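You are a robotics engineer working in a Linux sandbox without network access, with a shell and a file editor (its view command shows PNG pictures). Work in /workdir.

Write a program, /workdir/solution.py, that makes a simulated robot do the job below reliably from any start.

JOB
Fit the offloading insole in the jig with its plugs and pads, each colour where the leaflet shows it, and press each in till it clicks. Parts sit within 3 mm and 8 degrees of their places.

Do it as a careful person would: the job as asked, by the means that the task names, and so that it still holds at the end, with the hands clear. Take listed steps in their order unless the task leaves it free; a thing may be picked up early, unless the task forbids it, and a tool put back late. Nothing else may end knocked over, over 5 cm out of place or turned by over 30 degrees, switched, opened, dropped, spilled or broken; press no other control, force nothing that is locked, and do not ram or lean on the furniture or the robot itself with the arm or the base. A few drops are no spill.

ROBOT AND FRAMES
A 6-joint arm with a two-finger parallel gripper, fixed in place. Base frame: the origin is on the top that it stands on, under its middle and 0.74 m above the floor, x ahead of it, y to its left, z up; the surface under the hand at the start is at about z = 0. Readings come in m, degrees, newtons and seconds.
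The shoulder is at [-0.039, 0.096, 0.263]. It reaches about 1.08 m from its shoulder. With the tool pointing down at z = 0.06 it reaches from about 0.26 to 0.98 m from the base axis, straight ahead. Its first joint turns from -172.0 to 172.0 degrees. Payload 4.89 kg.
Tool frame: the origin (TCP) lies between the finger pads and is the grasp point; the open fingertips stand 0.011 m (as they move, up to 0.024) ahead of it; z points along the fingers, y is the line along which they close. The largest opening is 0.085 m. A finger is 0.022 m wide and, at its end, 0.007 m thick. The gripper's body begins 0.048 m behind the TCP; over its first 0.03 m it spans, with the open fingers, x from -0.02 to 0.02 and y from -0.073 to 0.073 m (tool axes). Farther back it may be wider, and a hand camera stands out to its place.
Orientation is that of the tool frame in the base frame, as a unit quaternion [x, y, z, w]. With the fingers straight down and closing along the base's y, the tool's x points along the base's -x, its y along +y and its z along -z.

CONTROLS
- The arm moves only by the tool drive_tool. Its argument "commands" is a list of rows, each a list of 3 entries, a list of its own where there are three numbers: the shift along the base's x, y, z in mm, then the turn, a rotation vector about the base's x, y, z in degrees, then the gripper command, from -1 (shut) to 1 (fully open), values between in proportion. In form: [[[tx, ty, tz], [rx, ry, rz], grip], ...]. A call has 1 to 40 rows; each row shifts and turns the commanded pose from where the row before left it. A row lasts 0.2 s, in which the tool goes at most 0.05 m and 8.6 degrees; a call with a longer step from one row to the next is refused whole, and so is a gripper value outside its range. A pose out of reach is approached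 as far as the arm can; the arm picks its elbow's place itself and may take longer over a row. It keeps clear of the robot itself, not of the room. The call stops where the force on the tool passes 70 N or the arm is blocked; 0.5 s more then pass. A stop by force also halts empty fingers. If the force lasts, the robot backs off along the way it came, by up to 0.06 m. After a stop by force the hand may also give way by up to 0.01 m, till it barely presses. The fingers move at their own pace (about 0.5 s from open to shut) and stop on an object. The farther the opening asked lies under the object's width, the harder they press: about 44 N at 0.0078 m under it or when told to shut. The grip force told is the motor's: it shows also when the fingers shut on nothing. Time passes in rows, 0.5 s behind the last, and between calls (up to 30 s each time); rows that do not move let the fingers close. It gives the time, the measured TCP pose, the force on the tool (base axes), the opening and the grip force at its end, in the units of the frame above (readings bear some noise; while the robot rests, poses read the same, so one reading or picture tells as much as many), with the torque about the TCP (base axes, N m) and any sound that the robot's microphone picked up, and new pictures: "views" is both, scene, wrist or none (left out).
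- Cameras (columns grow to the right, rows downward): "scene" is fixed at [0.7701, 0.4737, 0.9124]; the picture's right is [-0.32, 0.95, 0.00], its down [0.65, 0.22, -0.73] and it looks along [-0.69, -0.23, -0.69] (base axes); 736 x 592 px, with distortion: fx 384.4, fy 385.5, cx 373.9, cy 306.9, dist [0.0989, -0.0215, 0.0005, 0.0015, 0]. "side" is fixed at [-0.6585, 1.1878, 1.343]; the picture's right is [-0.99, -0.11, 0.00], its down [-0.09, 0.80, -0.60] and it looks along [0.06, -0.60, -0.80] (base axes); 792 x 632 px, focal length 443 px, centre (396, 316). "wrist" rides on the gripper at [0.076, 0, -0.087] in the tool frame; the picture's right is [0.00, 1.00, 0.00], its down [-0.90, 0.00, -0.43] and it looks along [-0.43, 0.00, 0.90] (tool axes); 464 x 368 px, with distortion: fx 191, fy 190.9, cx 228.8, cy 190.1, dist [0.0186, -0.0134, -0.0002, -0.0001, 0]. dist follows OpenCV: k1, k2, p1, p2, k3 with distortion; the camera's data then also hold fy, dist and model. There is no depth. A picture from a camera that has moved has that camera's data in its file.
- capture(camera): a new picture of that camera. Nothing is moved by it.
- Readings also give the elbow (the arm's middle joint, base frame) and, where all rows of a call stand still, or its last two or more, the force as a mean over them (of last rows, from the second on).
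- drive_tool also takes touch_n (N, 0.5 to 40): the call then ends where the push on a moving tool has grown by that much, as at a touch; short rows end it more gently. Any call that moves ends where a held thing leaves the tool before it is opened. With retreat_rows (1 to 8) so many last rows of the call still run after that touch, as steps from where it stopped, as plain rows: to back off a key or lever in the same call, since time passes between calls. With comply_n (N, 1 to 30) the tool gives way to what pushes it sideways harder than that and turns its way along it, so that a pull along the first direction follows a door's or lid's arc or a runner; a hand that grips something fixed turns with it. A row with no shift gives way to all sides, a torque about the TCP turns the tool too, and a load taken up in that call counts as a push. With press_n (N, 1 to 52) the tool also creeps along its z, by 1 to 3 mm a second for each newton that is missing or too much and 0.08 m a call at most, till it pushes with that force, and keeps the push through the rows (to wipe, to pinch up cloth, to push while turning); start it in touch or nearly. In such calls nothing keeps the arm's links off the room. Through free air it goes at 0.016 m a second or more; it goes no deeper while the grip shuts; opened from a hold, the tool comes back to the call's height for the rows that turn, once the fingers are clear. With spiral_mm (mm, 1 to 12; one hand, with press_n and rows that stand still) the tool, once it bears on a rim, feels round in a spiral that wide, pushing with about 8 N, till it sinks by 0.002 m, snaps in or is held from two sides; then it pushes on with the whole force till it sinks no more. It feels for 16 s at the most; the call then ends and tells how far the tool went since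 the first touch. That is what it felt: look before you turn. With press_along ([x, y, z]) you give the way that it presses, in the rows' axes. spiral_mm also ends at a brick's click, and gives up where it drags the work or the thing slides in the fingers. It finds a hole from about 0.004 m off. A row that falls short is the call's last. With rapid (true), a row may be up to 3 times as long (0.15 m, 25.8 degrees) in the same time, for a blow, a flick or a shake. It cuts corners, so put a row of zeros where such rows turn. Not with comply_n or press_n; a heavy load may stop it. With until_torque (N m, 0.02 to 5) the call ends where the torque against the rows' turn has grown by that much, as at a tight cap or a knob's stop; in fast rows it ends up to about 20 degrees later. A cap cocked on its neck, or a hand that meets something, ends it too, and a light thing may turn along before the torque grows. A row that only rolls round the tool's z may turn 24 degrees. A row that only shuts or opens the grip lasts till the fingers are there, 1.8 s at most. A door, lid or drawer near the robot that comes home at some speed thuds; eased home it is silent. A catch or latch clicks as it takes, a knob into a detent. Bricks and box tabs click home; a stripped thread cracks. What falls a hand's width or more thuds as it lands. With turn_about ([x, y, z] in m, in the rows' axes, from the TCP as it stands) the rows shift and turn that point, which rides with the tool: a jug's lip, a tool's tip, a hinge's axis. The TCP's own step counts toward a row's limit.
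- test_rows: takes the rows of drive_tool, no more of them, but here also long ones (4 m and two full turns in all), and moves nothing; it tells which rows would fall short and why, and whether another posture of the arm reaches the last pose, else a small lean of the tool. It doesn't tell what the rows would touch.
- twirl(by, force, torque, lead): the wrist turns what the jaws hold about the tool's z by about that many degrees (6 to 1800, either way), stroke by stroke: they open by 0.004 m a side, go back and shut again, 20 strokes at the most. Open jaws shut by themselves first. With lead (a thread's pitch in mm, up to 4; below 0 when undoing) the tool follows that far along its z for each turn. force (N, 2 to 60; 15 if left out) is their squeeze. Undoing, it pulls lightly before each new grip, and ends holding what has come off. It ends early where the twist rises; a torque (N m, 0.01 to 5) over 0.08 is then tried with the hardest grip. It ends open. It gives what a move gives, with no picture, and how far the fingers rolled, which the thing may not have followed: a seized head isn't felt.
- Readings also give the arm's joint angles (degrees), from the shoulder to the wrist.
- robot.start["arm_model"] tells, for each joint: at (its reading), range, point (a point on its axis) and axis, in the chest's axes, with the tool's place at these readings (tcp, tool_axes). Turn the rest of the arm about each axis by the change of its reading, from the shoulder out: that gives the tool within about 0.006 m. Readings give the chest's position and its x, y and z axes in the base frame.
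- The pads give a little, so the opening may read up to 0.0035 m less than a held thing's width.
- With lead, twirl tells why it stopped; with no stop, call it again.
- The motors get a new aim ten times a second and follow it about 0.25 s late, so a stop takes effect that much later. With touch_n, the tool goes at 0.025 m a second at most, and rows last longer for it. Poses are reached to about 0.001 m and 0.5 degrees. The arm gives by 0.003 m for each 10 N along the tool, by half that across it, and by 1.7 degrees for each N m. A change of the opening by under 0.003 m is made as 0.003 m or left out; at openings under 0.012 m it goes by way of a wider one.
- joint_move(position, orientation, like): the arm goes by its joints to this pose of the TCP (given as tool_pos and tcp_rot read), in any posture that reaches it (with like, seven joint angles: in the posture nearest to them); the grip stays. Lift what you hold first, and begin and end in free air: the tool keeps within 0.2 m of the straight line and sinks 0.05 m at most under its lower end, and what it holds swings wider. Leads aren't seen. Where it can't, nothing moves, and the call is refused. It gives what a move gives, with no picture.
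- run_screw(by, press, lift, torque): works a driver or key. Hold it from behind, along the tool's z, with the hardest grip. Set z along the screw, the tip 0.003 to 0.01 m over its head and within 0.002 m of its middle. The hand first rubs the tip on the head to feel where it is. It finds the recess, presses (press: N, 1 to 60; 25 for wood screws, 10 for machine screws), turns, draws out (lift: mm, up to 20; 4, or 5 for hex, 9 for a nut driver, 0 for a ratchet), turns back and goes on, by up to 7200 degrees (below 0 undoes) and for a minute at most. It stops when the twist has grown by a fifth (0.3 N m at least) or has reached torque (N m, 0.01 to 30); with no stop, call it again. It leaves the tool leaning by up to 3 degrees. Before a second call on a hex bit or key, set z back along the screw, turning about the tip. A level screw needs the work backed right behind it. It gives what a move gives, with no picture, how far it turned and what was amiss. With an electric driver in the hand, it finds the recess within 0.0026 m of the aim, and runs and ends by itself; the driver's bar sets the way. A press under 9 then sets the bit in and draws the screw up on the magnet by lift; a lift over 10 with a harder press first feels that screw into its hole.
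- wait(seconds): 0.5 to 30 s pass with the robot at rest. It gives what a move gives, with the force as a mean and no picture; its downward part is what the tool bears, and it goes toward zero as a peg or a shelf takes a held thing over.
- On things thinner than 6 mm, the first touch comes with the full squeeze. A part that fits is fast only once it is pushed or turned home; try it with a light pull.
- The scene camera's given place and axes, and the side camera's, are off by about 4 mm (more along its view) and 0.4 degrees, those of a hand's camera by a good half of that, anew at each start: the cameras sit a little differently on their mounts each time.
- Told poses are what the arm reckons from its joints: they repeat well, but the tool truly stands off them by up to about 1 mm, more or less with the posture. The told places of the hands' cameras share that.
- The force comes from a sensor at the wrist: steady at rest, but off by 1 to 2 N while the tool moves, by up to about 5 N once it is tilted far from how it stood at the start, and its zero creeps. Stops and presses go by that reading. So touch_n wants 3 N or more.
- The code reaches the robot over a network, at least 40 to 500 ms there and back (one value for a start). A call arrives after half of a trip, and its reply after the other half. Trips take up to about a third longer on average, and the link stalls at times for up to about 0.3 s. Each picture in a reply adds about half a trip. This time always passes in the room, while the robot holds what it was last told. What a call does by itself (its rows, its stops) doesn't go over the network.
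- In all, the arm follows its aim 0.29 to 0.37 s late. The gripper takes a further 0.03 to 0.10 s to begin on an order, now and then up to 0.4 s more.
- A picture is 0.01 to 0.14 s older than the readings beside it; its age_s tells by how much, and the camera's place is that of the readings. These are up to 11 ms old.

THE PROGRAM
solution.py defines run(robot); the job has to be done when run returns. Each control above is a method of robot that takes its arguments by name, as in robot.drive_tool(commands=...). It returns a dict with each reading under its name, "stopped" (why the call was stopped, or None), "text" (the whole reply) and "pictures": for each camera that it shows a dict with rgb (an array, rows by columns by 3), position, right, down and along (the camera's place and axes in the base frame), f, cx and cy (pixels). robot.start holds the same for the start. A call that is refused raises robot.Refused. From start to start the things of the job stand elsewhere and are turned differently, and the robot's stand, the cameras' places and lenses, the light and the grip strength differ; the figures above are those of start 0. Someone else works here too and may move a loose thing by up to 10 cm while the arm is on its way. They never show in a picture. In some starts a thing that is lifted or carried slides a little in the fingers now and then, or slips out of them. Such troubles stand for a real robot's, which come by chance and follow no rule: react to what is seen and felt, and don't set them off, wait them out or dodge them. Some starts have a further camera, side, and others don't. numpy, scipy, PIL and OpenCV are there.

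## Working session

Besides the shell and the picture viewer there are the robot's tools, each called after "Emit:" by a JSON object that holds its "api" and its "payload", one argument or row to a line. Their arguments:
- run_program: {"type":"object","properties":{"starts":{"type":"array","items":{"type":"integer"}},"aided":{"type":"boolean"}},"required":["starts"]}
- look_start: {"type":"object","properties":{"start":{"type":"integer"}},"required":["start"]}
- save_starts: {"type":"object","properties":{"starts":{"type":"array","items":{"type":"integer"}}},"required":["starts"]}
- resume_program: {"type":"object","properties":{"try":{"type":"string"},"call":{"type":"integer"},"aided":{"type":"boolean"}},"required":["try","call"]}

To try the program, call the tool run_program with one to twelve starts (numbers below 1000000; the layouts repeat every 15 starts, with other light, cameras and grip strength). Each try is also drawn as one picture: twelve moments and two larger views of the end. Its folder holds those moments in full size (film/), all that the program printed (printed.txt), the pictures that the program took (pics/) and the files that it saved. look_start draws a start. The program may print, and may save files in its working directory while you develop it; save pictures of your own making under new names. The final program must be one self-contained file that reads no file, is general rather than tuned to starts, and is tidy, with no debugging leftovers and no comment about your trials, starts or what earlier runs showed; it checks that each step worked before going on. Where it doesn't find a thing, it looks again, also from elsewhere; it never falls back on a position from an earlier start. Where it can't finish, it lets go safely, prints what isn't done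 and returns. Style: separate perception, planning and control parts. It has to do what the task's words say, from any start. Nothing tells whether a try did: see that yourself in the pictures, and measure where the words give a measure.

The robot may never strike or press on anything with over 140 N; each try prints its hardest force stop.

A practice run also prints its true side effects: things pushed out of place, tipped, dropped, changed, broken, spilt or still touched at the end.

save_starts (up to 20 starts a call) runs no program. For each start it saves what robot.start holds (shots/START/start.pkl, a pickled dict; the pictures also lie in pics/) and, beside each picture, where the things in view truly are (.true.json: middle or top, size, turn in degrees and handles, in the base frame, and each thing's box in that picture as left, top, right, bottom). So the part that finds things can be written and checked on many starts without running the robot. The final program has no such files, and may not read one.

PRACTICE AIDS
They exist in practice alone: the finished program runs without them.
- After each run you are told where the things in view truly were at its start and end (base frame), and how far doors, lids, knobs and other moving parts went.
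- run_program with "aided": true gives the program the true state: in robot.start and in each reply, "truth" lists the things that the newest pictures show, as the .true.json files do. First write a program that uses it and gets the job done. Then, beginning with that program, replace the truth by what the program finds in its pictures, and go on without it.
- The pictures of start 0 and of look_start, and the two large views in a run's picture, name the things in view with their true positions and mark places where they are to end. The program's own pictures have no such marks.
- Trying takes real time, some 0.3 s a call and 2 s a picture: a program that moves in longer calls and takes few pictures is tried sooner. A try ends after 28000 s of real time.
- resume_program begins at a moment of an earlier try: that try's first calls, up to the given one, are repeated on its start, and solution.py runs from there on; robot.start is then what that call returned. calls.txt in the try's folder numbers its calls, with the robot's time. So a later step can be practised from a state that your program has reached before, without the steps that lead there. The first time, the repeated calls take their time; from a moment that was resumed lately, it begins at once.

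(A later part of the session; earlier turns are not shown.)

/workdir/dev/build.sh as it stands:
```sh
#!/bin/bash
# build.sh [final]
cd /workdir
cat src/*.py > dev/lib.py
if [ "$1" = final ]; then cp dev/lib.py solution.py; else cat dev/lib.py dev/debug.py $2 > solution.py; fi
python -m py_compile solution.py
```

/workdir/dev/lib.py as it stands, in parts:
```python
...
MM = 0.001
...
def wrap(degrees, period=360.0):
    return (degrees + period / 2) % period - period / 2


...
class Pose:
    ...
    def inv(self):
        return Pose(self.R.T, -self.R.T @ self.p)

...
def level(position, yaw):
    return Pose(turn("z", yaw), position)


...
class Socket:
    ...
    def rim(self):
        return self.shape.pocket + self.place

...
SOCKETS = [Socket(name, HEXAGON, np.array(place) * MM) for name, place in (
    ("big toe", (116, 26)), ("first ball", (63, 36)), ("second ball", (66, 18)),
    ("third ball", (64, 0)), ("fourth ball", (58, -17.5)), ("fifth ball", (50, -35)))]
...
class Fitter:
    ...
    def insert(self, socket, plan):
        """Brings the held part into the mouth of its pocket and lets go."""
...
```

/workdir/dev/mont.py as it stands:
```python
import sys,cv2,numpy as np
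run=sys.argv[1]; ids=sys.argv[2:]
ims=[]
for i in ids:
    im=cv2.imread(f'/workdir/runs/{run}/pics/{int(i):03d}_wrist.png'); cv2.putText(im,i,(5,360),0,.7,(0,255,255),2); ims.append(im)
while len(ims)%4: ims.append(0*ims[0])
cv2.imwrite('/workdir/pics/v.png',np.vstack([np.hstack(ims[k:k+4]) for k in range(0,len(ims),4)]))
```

```bash
cd /workdir && python3 dev/mont.py 048_start145 365 388 393 396 412 417 420 423 426 450 467 471; sed -n 384,394p runs/048_start145/calls.txt; sed -n 408,418p runs/048_start145/calls.txt
```

```text
384 723.5 s drive_tool
385 723.7 s capture
386 724.2 s test_rows
387 733.1 s drive_tool
388 734.4 s drive_tool
389 734.6 s capture
390 738.0 s test_rows
391 744.1 s drive_tool
392 747.5 s drive_tool
393 748.8 s drive_tool
394 750.3 s drive_tool
408 772.0 s capture
409 778.2 s test_rows
410 787.1 s drive_tool
411 788.9 s drive_tool
412 789.1 s capture
413 789.9 s test_rows
414 795.5 s drive_tool
415 798.8 s drive_tool
416 800.7 s drive_tool
417 802.4 s drive_tool
418 802.6 s capture
```

View /workdir/pics/v.png

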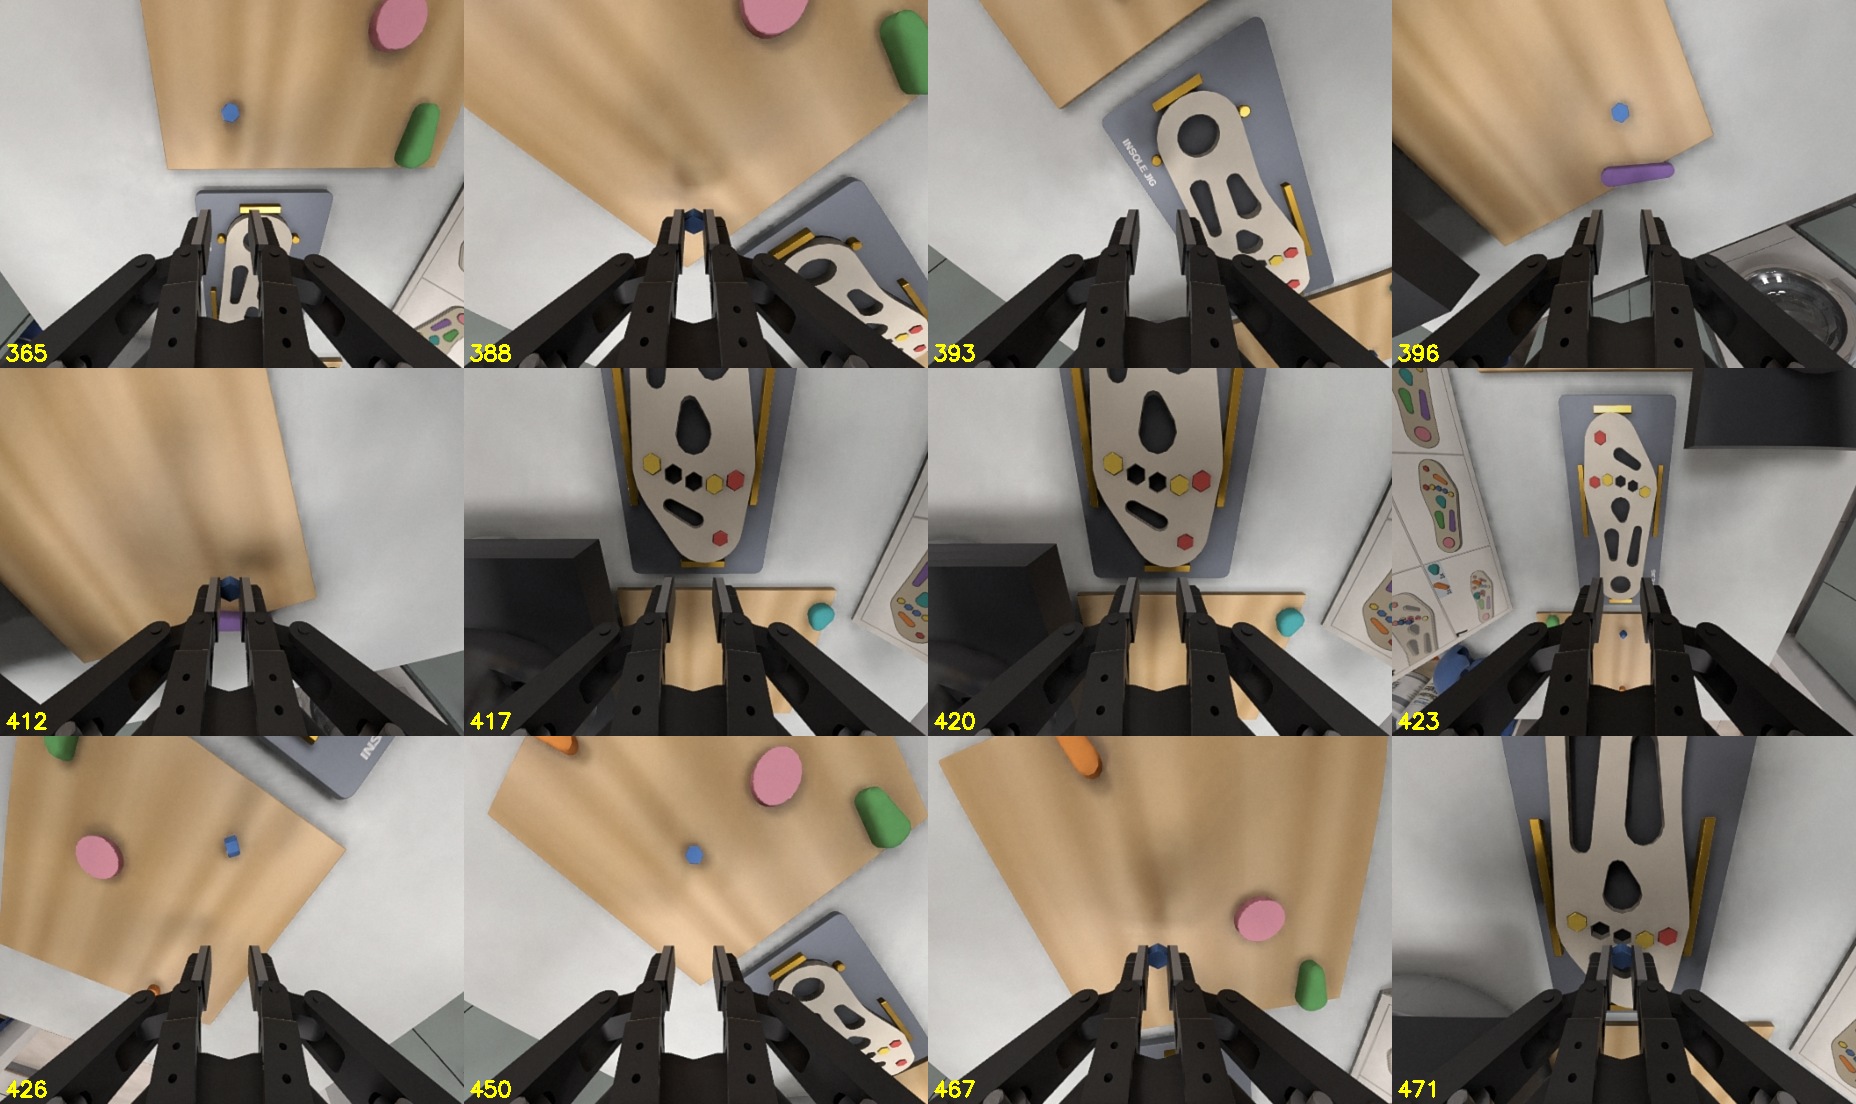

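```bash
cd /workdir && cat > solution.py <<'E'
def run(robot):
    print(robot.start["text"][:900])
    for cam in ("scene", "side", "wrist"):
        r = robot.capture(camera=cam)
        print(cam, [l for l in r["text"].splitlines() if l.startswith("heard")], [t for t in (r.get("truth") or []) if "firm" in str(t)])
    r = robot.wait(seconds=2)
    print([l for l in r["text"].splitlines() if l.startswith("heard")])
E
```

```text
(no output)
```

Emit:
{"api": "resume_program", "payload": {
  "try": "048_start145",
  "call": 414,
  "aided": true
}}

```text
start 145: the program ran to its end; ended at 799 s after 4 calls; force stops 0; side effects: io hex2 on the floor; picture: runs/049_start145/film.png
truly, at the start (base frame, m): heel plug middle [0.376, 0.606, 0.013], turned 41.0 degrees; arch pad middle [0.36, 0.449, 0.016], turned -89.0 degrees; side wedge middle [0.315, -0.22, 0.014], turned -16.0 degrees; forefoot dome middle [0.379, 0.006, 0.015], turned 78.0 degrees; toe bar middle [0.213, 0.67, 0.014], turned -129.0 degrees; soft plug middle [0.404, -0.057, 0.007], turned 117.0 degrees; medium plug middle [0.409, 0.493, 0.007], turned -75.0 degrees; firm plug middle [0.329, -0.164, 0.013], turned -170.0 degrees; firm plug middle [0.19, 0.472, 0.013], turned -75.0 degrees; medium plug middle [0.185, -0.052, 0.013], turned -110.0 degrees; soft plug middle [0.24, 0.602, 0.013], turned 96.0 degrees; insole left board middle [0.26, 0.552, 0.004], turned -90.0 degrees
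truly, at the end (base frame, m): heel plug middle [0.312, 0.532, 0.013], turned 36.0 degrees; arch pad middle [0.36, 0.449, 0.016], turned -89.0 degrees; side wedge middle [0.315, -0.22, 0.014], turned -16.0 degrees; forefoot dome middle [0.379, 0.006, 0.015], turned 78.0 degrees; toe bar middle [0.213, 0.67, 0.014], turned -129.0 degrees; soft plug middle [0.247, 0.114, 0.019], turned -30.0 degrees; medium plug middle [0.186, 0.18, 0.019], turned -30.0 degrees; firm plug middle [0.23, 0.537, 0.013], turned -44.0 degrees; medium plug middle [0.239, 0.164, 0.019], turned -89.0 degrees; soft plug middle [0.257, 0.167, 0.019], turned 89.0 degrees; insole left board middle [0.26, 0.552, 0.004], turned -90.0 degrees; insole jig middle [0.225, 0.23, 0.01], turned -90.0 degrees; offloading insole middle [0.221, 0.23, 0.017], turned -90.0 degrees; blue shorts middle [0.562, 0.647, 0.032], its own corners (two of the hem, then the upper outer ends) [[0.602, 0.606, 0.001], [0.574, 0.733, 0.002], [0.525, 0.698, 0.002], [0.515, 0.562, 0.001]], the middle of its top edge [0.454, 0.651, 0.004], 23% lying open; insole leaflet middle [0.533, 0.198, 0.133], turned -91.0 degrees
time: 795.5
tool_pos: [0.2305, 0.5361, 0.0662]
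tcp_rot: [0.786, 0.618, -0.002, 0.001]
force: [-0.3, -0.3, 0.0]
ft_torque: [0.03, -0.04, 0.02]
gripper_width: 0.0235
finger_force: 0.0
joint angles: [58.6, 50.4, 0.0, 74.9, -55.0, -90.0, -17.7]
elbow: [0.2249, 0.2831, 0.5339]
joints allow a turn about the tool's z of: [190.0, -150.0]
chest position: [-0.0001, 0.0001, 0.263]
chest axes: [[1.0, 0.0, 0.0], [0.0, 1.0, 0.0], [0.0, 0.0, 1.0]]
scene [] [{'name': 'firm plug', 'centre': [-0.665, 0.328, -0.733], 'size': [0.016, 0.014, 0.01], 'yaw': 164.0, 'tilt': 90, 'foot_top_z': [-0.743, -0.722]}, {'name': 'firm plug', 'centre': [0.23, 0.537, 0.013], 'size': [0.016, 0.014, 0.01], 'yaw': -44.0, 'tilt': 0, 'foot_top_z': [0.008, 0.019]}]
side [] [{'name': 'firm plug', 'centre': [-0.665, 0.328, -0.733], 'size': [0.016, 0.014, 0.01], 'yaw': 164.0, 'tilt': 90, 'foot_top_z': [-0.743, -0.722]}, {'name': 'firm plug', 'centre': [0.23, 0.537, 0.013], 'size': [0.016, 0.014, 0.01], 'yaw': -44.0, 'tilt': 0, 'foot_top_z': [0.008, 0.019]}]
wrist [] [{'name': 'firm plug', 'centre': [0.23, 0.537, 0.013], 'size': [0.016, 0.014, 0.01], 'yaw': -44.0, 'tilt': 0, 'foot_top_z': [0.008, 0.019]}]
[]
```

```bash
cd /workdir && python3 - <<'E'
import json,glob,os
caps=[l.split() for l in open('runs/048_start145/calls.txt') if 'capture' in l]
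ids=sorted(int(os.path.basename(f).split('_')[0]) for f in glob.glob('runs/048_start145/pics/*_wrist.json'))[1:]
print(len(caps),len(ids))
for c,i in zip(caps,ids):
    if 380<i<430: print(i,c)
E
cat runs/048_start145/pics/412_wrist.json; sed -n 355,390p runs/048_start145/calls.txt
```

```text
241 241
382 ['336', '653.1', 's', 'capture']
388 ['342', '665.6', 's', 'capture']
393 ['347', '669.8', 's', 'capture']
396 ['350', '675.7', 's', 'capture']
399 ['353', '678.0', 's', 'capture']
402 ['356', '682.9', 's', 'capture']
406 ['359', '688.6', 's', 'capture']
412 ['365', '701.6', 's', 'capture']
417 ['370', '707.2', 's', 'capture']
420 ['373', '709.1', 's', 'capture']
423 ['376', '715.5', 's', 'capture']
426 ['379', '719.0', 's', 'capture']
429 ['382', '721.5', 's', 'capture']
{"position": [0.3555, -0.093, 0.1527], "right": [0.9371, -0.3492, -0.0014], "down": [-0.3151, -0.847, 0.428], "along": [-0.1506, -0.4007, -0.9038], "f": 191.0, "cx": 228.8, "cy": 190.1, "fy": 190.9, "dist": [0.0186, -0.0134, -0.0002, -0.0001, 0], "model": "radial", "age_s": 0.044}355 682.6 s drive_tool
356 682.9 s capture
357 683.4 s test_rows
358 688.4 s drive_tool
359 688.6 s capture
360 689.4 s test_rows
361 694.5 s drive_tool
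362 698.0 s drive_tool
363 699.9 s drive_tool
364 701.4 s drive_tool
365 701.6 s capture
366 701.9 s test_rows
367 705.0 s drive_tool
368 705.8 s test_rows
369 707.0 s drive_tool
370 707.2 s capture
371 707.6 s test_rows
372 708.7 s drive_tool
373 709.1 s capture
374 709.5 s test_rows
375 715.3 s drive_tool
376 715.5 s capture
377 716.0 s test_rows
378 718.8 s drive_tool
379 719.0 s capture
380 719.4 s test_rows
381 721.3 s drive_tool
382 721.5 s capture
383 721.8 s test_rows
384 723.5 s drive_tool
385 723.7 s capture
386 724.2 s test_rows
387 733.1 s drive_tool
388 734.4 s drive_tool
389 734.6 s capture
390 738.0 s test_rows
```

```bash
cd /workdir && cat > solution.py <<'E'
def run(robot):
    print(robot.start["text"][:1200])
    for k in range(8):
        r = robot.capture(camera="scene" if k % 2 else "side")
        print(r["time"], [l for l in r["text"].splitlines() if l.startswith("heard")], [(t["centre"], t["yaw"], t["tilt"]) for t in (r.get("truth") or []) if "firm" in str(t)])
E
```

```text
(no output)
```

Emit:
{"api": "resume_program", "payload": {
  "try": "048_start145",
  "call": 367,
  "aided": true
}}

```text
start 145: the program crashed; ended at 705 s after 1 calls; force stops 0; side effects: io hex2 on the floor; picture: runs/050_start145/film.png
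truly, at the start (base frame, m): heel plug middle [0.376, 0.606, 0.013], turned 41.0 degrees; arch pad middle [0.36, 0.449, 0.016], turned -89.0 degrees; side wedge middle [0.315, -0.22, 0.014], turned -16.0 degrees; forefoot dome middle [0.379, 0.006, 0.015], turned 78.0 degrees; toe bar middle [0.213, 0.67, 0.014], turned -129.0 degrees; soft plug middle [0.404, -0.057, 0.007], turned 117.0 degrees; medium plug middle [0.409, 0.493, 0.007], turned -75.0 degrees; firm plug middle [0.329, -0.164, 0.013], turned -170.0 degrees; firm plug middle [0.19, 0.472, 0.013], turned -75.0 degrees; medium plug middle [0.185, -0.052, 0.013], turned -110.0 degrees; soft plug middle [0.24, 0.602, 0.013], turned 96.0 degrees; insole left board middle [0.26, 0.552, 0.004], turned -90.0 degrees
truly, at the end (base frame, m): heel plug middle [0.312, 0.532, 0.013], turned 36.0 degrees; arch pad middle [0.36, 0.449, 0.016], turned -89.0 degrees; side wedge middle [0.315, -0.22, 0.014], turned -16.0 degrees; forefoot dome middle [0.379, 0.006, 0.015], turned 78.0 degrees; toe bar middle [0.213, 0.67, 0.014], turned -129.0 degrees; medium plug middle [0.186, 0.18, 0.019], turned -30.0 degrees; medium plug middle [0.239, 0.164, 0.019], turned -89.0 degrees; soft plug middle [0.257, 0.167, 0.019], turned 89.0 degrees; offloading insole middle [0.221, 0.23, 0.017], turned -90.0 degrees; insole jig middle [0.225, 0.23, 0.01], turned -90.0 degrees; insole right board middle [0.26, -0.092, 0.004], turned -90.0 degrees; insole leaflet middle [0.533, 0.198, 0.133], turned -91.0 degrees; insole left board middle [0.26, 0.552, 0.004], turned -90.0 degrees
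time: 705.0
tool_pos: [0.2211, 0.1663, 0.0826]
tcp_rot: [0.707, 0.707, 0.0, 0.0]
force: [-0.3, 0.5, 0.0]
ft_torque: [-0.07, -0.07, 0.0]
gripper_width: 0.0081
finger_force: 0.0
joint angles: [10.5, 15.0, 0.0, 137.9, -27.1, -90.0, -79.5]
elbow: [0.1669, 0.0271, 0.6739]
joints allow a turn about the tool's z of: [250.0, -90.0]
chest position: [-0.0001, 0.0001, 0.263]
chest axes: [[1.0, 0.0001, 0.0], [-0.0001, 1.0, 0.0], [0.0, 0.0, 1.0]]
stopped in row 10: the held thing left the tool; the commanded pose is now the measured one
Traceback (most recent call last):
  File "solution.py", line 5, in run
    print(r["time"], [l for l in r["text"].splitlines() if l.startswith("heard")], [(t["centre"], t["yaw"], t["tilt"]) for t in (r.get("truth") or []) if "firm" in str(t)])
          ~^^^^^^^^
KeyError: 'time'
```

```bash
cd /workdir && cat > solution.py <<'E'
def run(robot):
    for k in range(8):
        r = robot.capture(camera="scene" if k % 2 else "side")
        print(k, [l for l in r["text"].splitlines() if l.startswith("heard")], [(t["centre"], t["yaw"], t["tilt"]) for t in (r.get("truth") or []) if "firm" in str(t)])
E
```

```text
(no output)
```

Emit:
{"api": "resume_program", "payload": {
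  "try": "048_start145",
  "call": 367,
  "aided": true
}}

```text
start 145: the program ran to its end; ended at 708 s after 8 calls; force stops 0; side effects: io hex2 is still touched; picture: runs/051_start145/film.png
truly, at the start (base frame, m): heel plug middle [0.376, 0.606, 0.013], turned 41.0 degrees; arch pad middle [0.36, 0.449, 0.016], turned -89.0 degrees; side wedge middle [0.315, -0.22, 0.014], turned -16.0 degrees; forefoot dome middle [0.379, 0.006, 0.015], turned 78.0 degrees; toe bar middle [0.213, 0.67, 0.014], turned -129.0 degrees; soft plug middle [0.404, -0.057, 0.007], turned 117.0 degrees; medium plug middle [0.409, 0.493, 0.007], turned -75.0 degrees; firm plug middle [0.329, -0.164, 0.013], turned -170.0 degrees; firm plug middle [0.19, 0.472, 0.013], turned -75.0 degrees; medium plug middle [0.185, -0.052, 0.013], turned -110.0 degrees; soft plug middle [0.24, 0.602, 0.013], turned 96.0 degrees; insole left board middle [0.26, 0.552, 0.004], turned -90.0 degrees
truly, at the end (base frame, m): heel plug middle [0.312, 0.532, 0.013], turned 36.0 degrees; arch pad middle [0.36, 0.449, 0.016], turned -89.0 degrees; side wedge middle [0.315, -0.22, 0.014], turned -16.0 degrees; forefoot dome middle [0.379, 0.006, 0.015], turned 78.0 degrees; toe bar middle [0.213, 0.67, 0.014], turned -129.0 degrees; medium plug middle [0.186, 0.18, 0.019], turned -30.0 degrees; firm plug middle [0.223, 0.166, 0.059], turned -150.0 degrees; medium plug middle [0.239, 0.164, 0.019], turned -89.0 degrees; soft plug middle [0.257, 0.167, 0.019], turned 89.0 degrees; offloading insole middle [0.221, 0.23, 0.017], turned -90.0 degrees; insole jig middle [0.225, 0.23, 0.01], turned -90.0 degrees; insole right board middle [0.26, -0.092, 0.004], turned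 -90.0 degrees; insole leaflet middle [0.533, 0.198, 0.133], turned -91.0 degrees; insole left board middle [0.26, 0.552, 0.004], turned -90.0 degrees
0 [] [([0.223, 0.166, 0.059], -150.0, 0)]
1 [] [([0.223, 0.166, 0.059], -150.0, 0)]
2 [] [([0.223, 0.166, 0.059], -150.0, 0)]
3 [] [([0.223, 0.166, 0.059], -150.0, 0)]
4 [] [([0.223, 0.166, 0.059], -150.0, 0)]
5 [] [([0.223, 0.166, 0.059], -150.0, 0)]
6 [] [([0.223, 0.166, 0.059], -150.0, 0)]
7 [] [([0.223, 0.166, 0.059], -150.0, 0)]
```

```bash
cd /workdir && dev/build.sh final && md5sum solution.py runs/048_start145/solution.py
```

```text
c1936db7c2f1bd664129fd1019b65025  solution.py
c1936db7c2f1bd664129fd1019b65025  runs/048_start145/solution.py
```

Emit:
{"api": "run_program", "payload": {
  "starts": [147,148,149,150]
}}

```text
start 147: the program ran to its end; ended at 1298 s after 772 calls; force stops 0; side effects: none; picture: runs/052_start147/film.png
truly, at the start (base frame, m): heel plug middle [0.39, 0.691, 0.011], turned -79.0 degrees; arch pad middle [0.363, 0.446, 0.016], turned 172.0 degrees; side wedge middle [0.3, -0.221, 0.014], turned 76.0 degrees; forefoot dome middle [0.327, -0.117, 0.015], turned -64.0 degrees; toe bar middle [0.204, 0.581, 0.014], turned 58.0 degrees; soft plug middle [0.29, -0.062, 0.013], turned -109.0 degrees; medium plug middle [0.294, 0.606, 0.013], turned -57.0 degrees; firm plug middle [0.409, -0.112, 0.007], turned 92.0 degrees; firm plug middle [0.188, 0.465, 0.013], turned -73.0 degrees; soft plug middle [0.122, 0.599, 0.013], turned -152.0 degrees; insole leaflet middle [0.528, 0.194, 0.133], turned -90.0 degrees; offloading insole middle [0.221, 0.23, 0.017], turned -90.0 degrees; insole jig middle [0.225, 0.23, 0.01], turned -90.0 degrees
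truly, at the end (base frame, m): heel plug middle [0.222, 0.338, 0.019], turned -90.0 degrees; arch pad middle [0.235, 0.263, 0.023], turned -90.0 degrees; side wedge middle [0.199, 0.266, 0.021], turned -90.0 degrees; forefoot dome middle [0.221, 0.206, 0.022], turned -89.0 degrees; toe bar middle [0.212, 0.138, 0.021], turned -90.0 degrees; soft plug middle [0.247, 0.114, 0.019], turned -91.0 degrees; medium plug middle [0.186, 0.18, 0.019], turned -92.0 degrees; firm plug middle [0.221, 0.166, 0.019], turned -149.0 degrees; firm plug middle [0.204, 0.172, 0.019], turned -92.0 degrees; medium plug middle [0.239, 0.164, 0.019], turned -89.0 degrees; soft plug middle [0.257, 0.167, 0.019], turned -149.0 degrees; offloading insole middle [0.221, 0.23, 0.017], turned -90.0 degrees; insole jig middle [0.225, 0.23, 0.01], turned -90.0 degrees; insole leaflet middle [0.528, 0.194, 0.133], turned -90.0 degrees; insole left board middle [0.256, 0.547, 0.004], turned -88.0 degrees; insole right board middle [0.26, -0.092, 0.004], turned -90.0 degrees
big toe: the red part clicked in
first ball: the red part clicked in
second ball: the yellow part wasn't gripped; trying again
second ball: the yellow part clicked in
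fifth ball: the yellow part clicked in
third ball: the blue part isn't where it was; trying again
third ball: the blue part clicked in
fourth ball: the blue part clicked in
heel: the pink part clicked in
side wedge: the part has shifted in the fingers; trying again
side wedge: the purple part clicked in
arch: the arm didn't get there (stopped in row 7: the held thing left the tool; the commanded pose is now the measured one); trying again
arch: the green part isn't where it was; trying again
arch: the arm didn't get there (stopped in row 8: the held thing left the tool; the commanded pose is now the measured one); trying again
arch: the green part isn't where it was; trying again
arch: the green part isn't where it was; trying again
arch: the arm didn't get there (stopped in row 9: the held thing left the tool; the commanded pose is now the measured one); trying again
arch: the green part isn't where it was; trying again
arch: the green part clicked in
toe bar: the orange part clicked in
forefoot dome: the teal part clicked in
All parts are fitted.

start 148: the program ran to its end; ended at 1062 s after 617 calls; force stops 1, the hardest at 70 N; side effects: none; picture: runs/052_start148/film.png
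truly, at the start (base frame, m): heel plug middle [0.64, 0.139, 0.013], turned -166.0 degrees; arch pad middle [0.847, 0.29, 0.01], turned 122.0 degrees; side wedge middle [0.146, -0.326, 0.012], turned -21.0 degrees; forefoot dome middle [0.328, -0.233, 0.015], turned -11.0 degrees; toe bar middle [0.642, 0.316, 0.014], turned -54.0 degrees; medium plug middle [0.776, 0.18, 0.005], turned -166.0 degrees; firm plug middle [0.196, -0.36, 0.013], turned 29.0 degrees; soft plug middle [0.686, 0.334, 0.013], turned 138.0 degrees; insole leaflet middle [0.622, -0.129, 0.133], turned -138.0 degrees; offloading insole middle [0.39, 0.077, 0.017], turned -135.0 degrees; insole jig middle [0.392, 0.074, 0.01], turned -135.0 degrees; insole right board middle [0.192, -0.175, 0.004], turned -134.0 degrees
truly, at the end (base frame, m): heel plug middle [0.467, 0.153, 0.019], turned -161.0 degrees; arch pad middle [0.423, 0.09, 0.023], turned -135.0 degrees; side wedge middle [0.4, 0.118, 0.021], turned -135.0 degrees; forefoot dome middle [0.373, 0.06, 0.022], turned -135.0 degrees; toe bar middle [0.318, 0.019, 0.021], turned -136.0 degrees; soft plug middle [0.326, -0.023, 0.019], turned -75.0 degrees; medium plug middle [0.33, 0.067, 0.019], turned -17.0 degrees; firm plug middle [0.337, 0.049, 0.019], turned 46.0 degrees; firm plug middle [0.345, 0.032, 0.019], turned -75.0 degrees; medium plug middle [0.356, 0.018, 0.019], turned -136.0 degrees; soft plug middle [0.371, 0.007, 0.019], turned 165.0 degrees; offloading insole middle [0.39, 0.077, 0.017], turned -135.0 degrees; insole jig middle [0.392, 0.074, 0.01], turned -135.0 degrees; insole leaflet middle [0.622, -0.129, 0.133], turned -138.0 degrees; insole right board middle [0.192, -0.175, 0.004], turned -134.0 degrees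; insole left board middle [0.645, 0.277, 0.004], turned -135.0 degrees
big toe: the red part clicked in
first ball: the red part clicked in
second ball: the yellow part clicked in
fifth ball: the yellow part clicked in
third ball: the blue part clicked in
fourth ball: the blue part clicked in
heel: the pink part clicked in
side wedge: the purple part clicked in
arch: the green part clicked in
toe bar: the orange part clicked in
forefoot dome: the teal part clicked in
All parts are fitted.

start 149: the program ran to its end; ended at 1059 s after 616 calls; force stops 0; side effects: none; picture: runs/052_start149/film.png
truly, at the start (base frame, m): heel plug middle [0.875, 0.363, 0.013], turned -30.0 degrees; arch pad middle [0.805, 0.248, 0.016], turned 164.0 degrees; side wedge middle [0.291, -0.168, 0.014], turned -89.0 degrees; forefoot dome middle [0.209, -0.2, 0.015], turned -136.0 degrees; toe bar middle [0.741, 0.493, 0.014], turned -29.0 degrees; soft plug middle [0.422, -0.15, 0.005], turned -154.0 degrees; medium plug middle [0.818, 0.464, 0.005], turned 167.0 degrees; firm plug middle [0.61, 0.341, 0.013], turned -120.0 degrees; soft plug middle [0.652, 0.427, 0.013], turned 176.0 degrees; offloading insole middle [0.46, 0.148, 0.017], turned -135.0 degrees; insole jig middle [0.463, 0.145, 0.01], turned -135.0 degrees; insole leaflet middle [0.683, -0.07, 0.133], turned -138.0 degrees; insole right board middle [0.26, -0.107, 0.004], turned -135.0 degrees; insole left board middle [0.716, 0.348, 0.004], turned -135.0 degrees
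truly, at the end (base frame, m): heel plug middle [0.537, 0.224, 0.019], turned -31.0 degrees; arch pad middle [0.493, 0.161, 0.023], turned -135.0 degrees; side wedge middle [0.47, 0.189, 0.021], turned -135.0 degrees; forefoot dome middle [0.443, 0.131, 0.022], turned -135.0 degrees; toe bar middle [0.389, 0.09, 0.021], turned -135.0 degrees; soft plug middle [0.396, 0.048, 0.019], turned -137.0 degrees; medium plug middle [0.4, 0.138, 0.019], turned -15.0 degrees; firm plug middle [0.407, 0.12, 0.019], turned 105.0 degrees; firm plug middle [0.415, 0.103, 0.019], turned -135.0 degrees; medium plug middle [0.426, 0.089, 0.019], turned 164.0 degrees; soft plug middle [0.441, 0.078, 0.019], turned 166.0 degrees; offloading insole middle [0.461, 0.148, 0.017], turned -135.0 degrees; insole jig middle [0.463, 0.145, 0.01], turned -135.0 degrees; insole leaflet middle [0.684, -0.071, 0.133], turned -138.0 degrees; insole right board middle [0.26, -0.107, 0.004], turned -135.0 degrees; insole left board middle [0.716, 0.348, 0.004], turned -135.0 degrees
big toe: the red part clicked in
first ball: the red part clicked in
second ball: the yellow part wasn't gripped; trying again
second ball: the yellow part wasn't gripped; trying again
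second ball: the yellow part isn't where it was; trying again
second ball: the yellow part clicked in
fifth ball: the yellow part clicked in
third ball: the blue part clicked in
fourth ball: the blue part clicked in
heel: the pink part clicked in
side wedge: the purple part clicked in
arch: the green part clicked in
toe bar: the orange part clicked in
forefoot dome: the teal part clicked in
All parts are fitted.

start 150: the program ran to its end; ended at 1029 s after 591 calls; force stops 0; side effects: none; picture: runs/052_start150/film.png
truly, at the start (base frame, m): heel plug middle [0.375, 0.432, 0.013], turned -105.0 degrees; arch pad middle [0.398, 0.647, 0.016], turned -133.0 degrees; side wedge middle [0.304, -0.144, 0.014], turned 37.0 degrees; forefoot dome middle [0.383, -0.205, 0.015], turned 71.0 degrees; toe bar middle [0.245, 0.624, 0.014], turned -140.0 degrees; soft plug middle [0.263, -0.038, 0.013], turned 58.0 degrees; medium plug middle [0.289, 0.59, 0.013], turned -65.0 degrees; firm plug middle [0.326, -0.199, 0.013], turned -157.0 degrees; firm plug middle [0.189, 0.498, 0.013], turned -78.0 degrees; medium plug middle [0.185, -0.052, 0.013], turned -110.0 degrees; soft plug middle [0.192, 0.633, 0.013], turned -159.0 degrees; insole left board middle [0.263, 0.574, 0.004], turned -93.0 degrees
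truly, at the end (base frame, m): heel plug middle [0.221, 0.338, 0.019], turned -104.0 degrees; arch pad middle [0.235, 0.263, 0.023], turned -90.0 degrees; side wedge middle [0.199, 0.266, 0.021], turned -90.0 degrees; forefoot dome middle [0.221, 0.206, 0.022], turned -90.0 degrees; toe bar middle [0.211, 0.139, 0.021], turned -90.0 degrees; soft plug middle [0.247, 0.114, 0.019], turned 91.0 degrees; medium plug middle [0.186, 0.18, 0.019], turned -90.0 degrees; firm plug middle [0.203, 0.172, 0.019], turned -150.0 degrees; firm plug middle [0.221, 0.166, 0.019], turned -90.0 degrees; medium plug middle [0.239, 0.164, 0.019], turned -90.0 degrees; soft plug middle [0.257, 0.167, 0.019], turned -150.0 degrees; offloading insole middle [0.221, 0.23, 0.017], turned -90.0 degrees; insole jig middle [0.225, 0.23, 0.01], turned -90.0 degrees; insole leaflet middle [0.537, 0.215, 0.133], turned -90.0 degrees; insole right board middle [0.26, -0.092, 0.004], turned -90.0 degrees; insole left board middle [0.263, 0.574, 0.004], turned -93.0 degrees
big toe: the red part clicked in
first ball: the red part clicked in
second ball: the yellow part clicked in
fifth ball: the yellow part clicked in
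third ball: the blue part clicked in
fourth ball: the blue part clicked in
heel: the pink part clicked in
side wedge: the purple part clicked in
arch: the green part clicked in
toe bar: the orange part clicked in
forefoot dome: the teal part clicked in
All parts are fitted.
```

```bash
cd /workdir && cat > dev/t46.py <<'E'
import sys; sys.path.insert(0,'/workdir')
from solution import *
# start: insole; heel, arch, wedge, dome, toe, red, yellow, blue, blue, yellow, red  (x mm, y mm, turn)
D={136:"221 230 -90;222 338 -22;235 263 -90;199 266 -90;221 206 -91;211 139 -90;246 114 149;186 180 89;203 172 89;221 166 -90;239 164 -92;257 167 -150",
137:"222 430 -90;222 538 -41;236 463 -91;200 466 -90;222 406 -90;212 339 -90;247 314 -150;187 380 -30;204 372 89;222 366 -90;240 364 -90;258 367 150",
138:"329 -480 90;328 -588 -11;315 -513 90;351 -516 89;329 -456 90;339 -389 89;304 -364 149;311 -414 151;347 -423 -90;329 -416 149;364 -431 93;293 -417 -151",
139:"480 -221 180;588 -221 136;513 -235 -180;516 -199 -180;456 -221 180;389 -212 180;364 -247 179;431 -186 0;416 -221 119;423 -204 178;414 -239 179;417 -257 119",
140:"107 573 -135;183 649 138;140 586 -135;116 613 -135;90 556 -134;35 514 -134;43 472 165;47 562 -136;53 544 105;62 527 -135;73 513 -134;88 503 45",
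141:"480 -221 180;588 -221 87;513 -235 -180;516 -199 -180;456 -221 180;389 -212 180;364 -247 0;430 -186 120;422 -203 60;416 -221 -180;414 -239 179;417 -257 -60",
142:"430 -221 180;538 -221 38;463 -235 179;466 -199 180;406 -221 -180;339 -211 180;314 -246 120;381 -186 180;366 -220 -58;373 -203 -180;364 -238 -1;367 -257 60",
143:"425 112 -135;501 189 98;458 125 -134;434 153 -135;408 95 -135;354 53 -135;362 11 45;365 101 45;380 67 166;371 83 -134;391 52 -135;406 42 -75",
144:"480 -221 180;588 -222 38;513 -235 -180;516 -199 180;456 -221 180;389 -212 180;364 -247 -1;431 -186 60;422 -203 120;416 -221 179;414 -239 180;417 -257 120",
146:"329 -480 90;329 -588 126;315 -513 90;351 -516 90;329 -456 90;339 -389 90;303 -364 -91;364 -431 -90;329 -416 -28;347 -422 91;311 -414 89;293 -417 30",
147:"221 230 -90;222 338 -90;235 263 -90;199 266 -90;221 206 -89;212 138 -90;247 114 -91;186 180 -92;221 166 -149;204 172 -92;239 164 -89;257 167 -149",
148:"390 77 -135;467 153 -161;423 90 -135;400 118 -135;373 60 -135;318 19 -136;326 -23 -75;330 67 -17;337 49 46;345 32 -75;356 18 -136;371 7 165",
149:"461 148 -135;537 224 -31;493 161 -135;470 189 -135;443 131 -135;389 90 -135;396 48 -137;400 138 -15;407 120 105;415 103 -135;426 89 164;441 78 166",
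150:"221 230 -90;221 338 -104;235 263 -90;199 266 -90;221 206 -90;211 139 -90;247 114 91;186 180 -90;203 172 -150;221 166 -90;239 164 -90;257 167 -150"}
S={s.name:s for s in SOCKETS}
want=[['heel'],['arch'],['side wedge'],['forefoot dome'],['toe bar']]
R,Y,B=['big toe','first ball'],['second ball','fifth ball'],['third ball','fourth ball']; want+=[R,Y,B,B,Y,R]
for n,t in D.items():
    rows=np.array([list(map(float,r.split())) for r in t.split(';')]); ins=level([*rows[0,:2]*MM,0],rows[0,2]); out=[]; used=set()
    for r,names in zip(rows[1:],want):
        q=ins.inv()([*r[:2]*MM,0])[:2]
        d,k=min((np.linalg.norm(q-(S[k].rim.min(0)+S[k].rim.max(0))/2),k) for k in names); used.add(k)
        out.append((d/MM,0 if k=='heel' else abs(wrap(r[2]-rows[0,2],360/S[k].shape.symmetry))))
    print(n,'pockets',len(used),'worst mm %.1f deg %.0f'%tuple(np.max(out,axis=0)))
E
python3 dev/t46.py; md5sum solution.py; grep -nE "open\(|pickle|truth|imwrite|TODO|debug|trial|[Ss]tart [0-9]" solution.py; grep -n "print(" solution.py; grep -nE "^\s*#" solution.py | grep -v "====" ; sed -n 1,30p solution.py
```

```text
136 pockets 11 worst mm 1.1 deg 2
137 pockets 11 worst mm 1.1 deg 1
138 pockets 11 worst mm 1.1 deg 3
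139 pockets 11 worst mm 1.1 deg 2
140 pockets 11 worst mm 0.9 deg 1
141 pockets 11 worst mm 0.8 deg 1
142 pockets 11 worst mm 1.1 deg 2
143 pockets 11 worst mm 0.9 deg 1
144 pockets 11 worst mm 1.0 deg 1
146 pockets 11 worst mm 1.1 deg 2
147 pockets 11 worst mm 1.0 deg 2
148 pockets 11 worst mm 0.7 deg 2
149 pockets 11 worst mm 1.4 deg 2
150 pockets 11 worst mm 1.1 deg 1
c1936db7c2f1bd664129fd1019b65025  solution.py
1969:                print(f"{socket.name}: {setback}; trying again")
2185:                print(f"{socket.name}: the {colour} part clicked in")
2187:                print(f"{socket.name}: {reason}")
2205:        print(f"Stopped: {reason}")
2207:    print("Not done: " + ", ".join(undone) if undone else "All parts are fitted.")
24:# Geometry: poses
110:# Geometry: the hand and the kit
202:# Colours as log(red / green), log(blue / green) and brightness, all relative to the insole's.
248:# The leaflet's frame lies on the table under the middle of its lower edge, with y to its back.
256:# Perception: pictures and colours
383:# Perception: outlines and pose fitting
515:# Perception: the insole and the hand camera's mount
622:# Perception: the leaflet
681:# Perception: loose parts
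927:# Planning: reach, clearance and routes
1212:# Planning: grasps
1481:# Control: the arm
1670:# Control: finding the kit and its parts
1927:# Control: the job
"""Fits the offloading insole with its plugs and pads, as its leaflet shows.

The file has four parts: geometry (what the hand and the kit look like), perception (where
things are in pictures), planning (grasps and clear paths) and control (the moves and the job).
Lengths are in metres and angles in degrees unless a name says otherwise.
"""
import contextlib
import functools
import itertools
from dataclasses import dataclass

import cv2
import numpy as np
from scipy import ndimage
from scipy.optimize import least_squares
from scipy.spatial import ConvexHull, cKDTree
from scipy.spatial.transform import Rotation

MM = 0.001
UP = np.array([0.0, 0.0, 1.0])


# ======================================================================================
# Geometry: poses
# ======================================================================================

def unit(v):
    v = np.asarray(v, float)
    return v / np.maximum(np.linalg.norm(v, axis=-1, keepdims=True), 1e-12)
```

View /workdir/runs/052_start148/film.png

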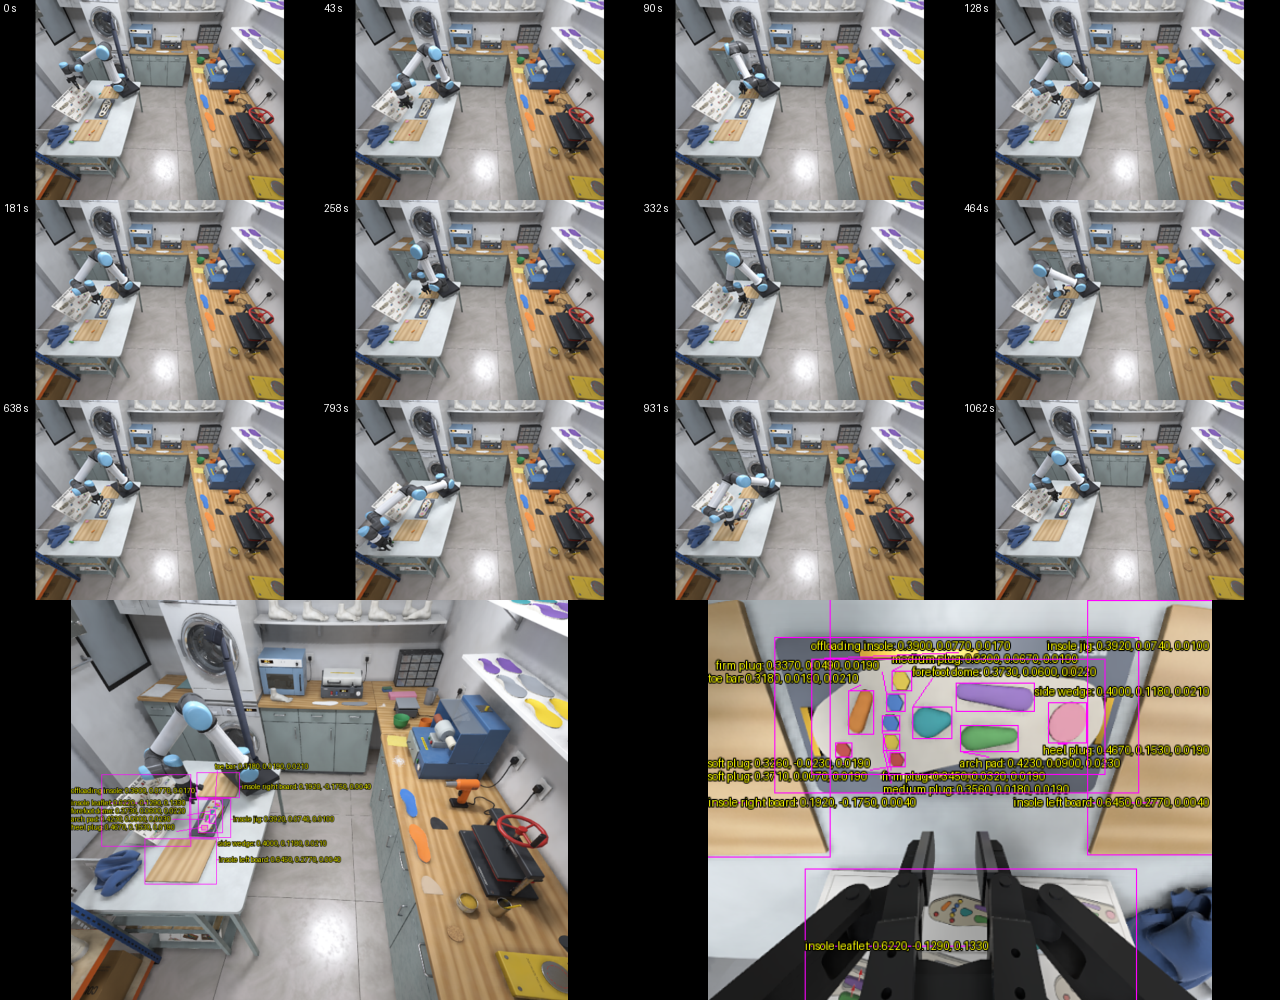

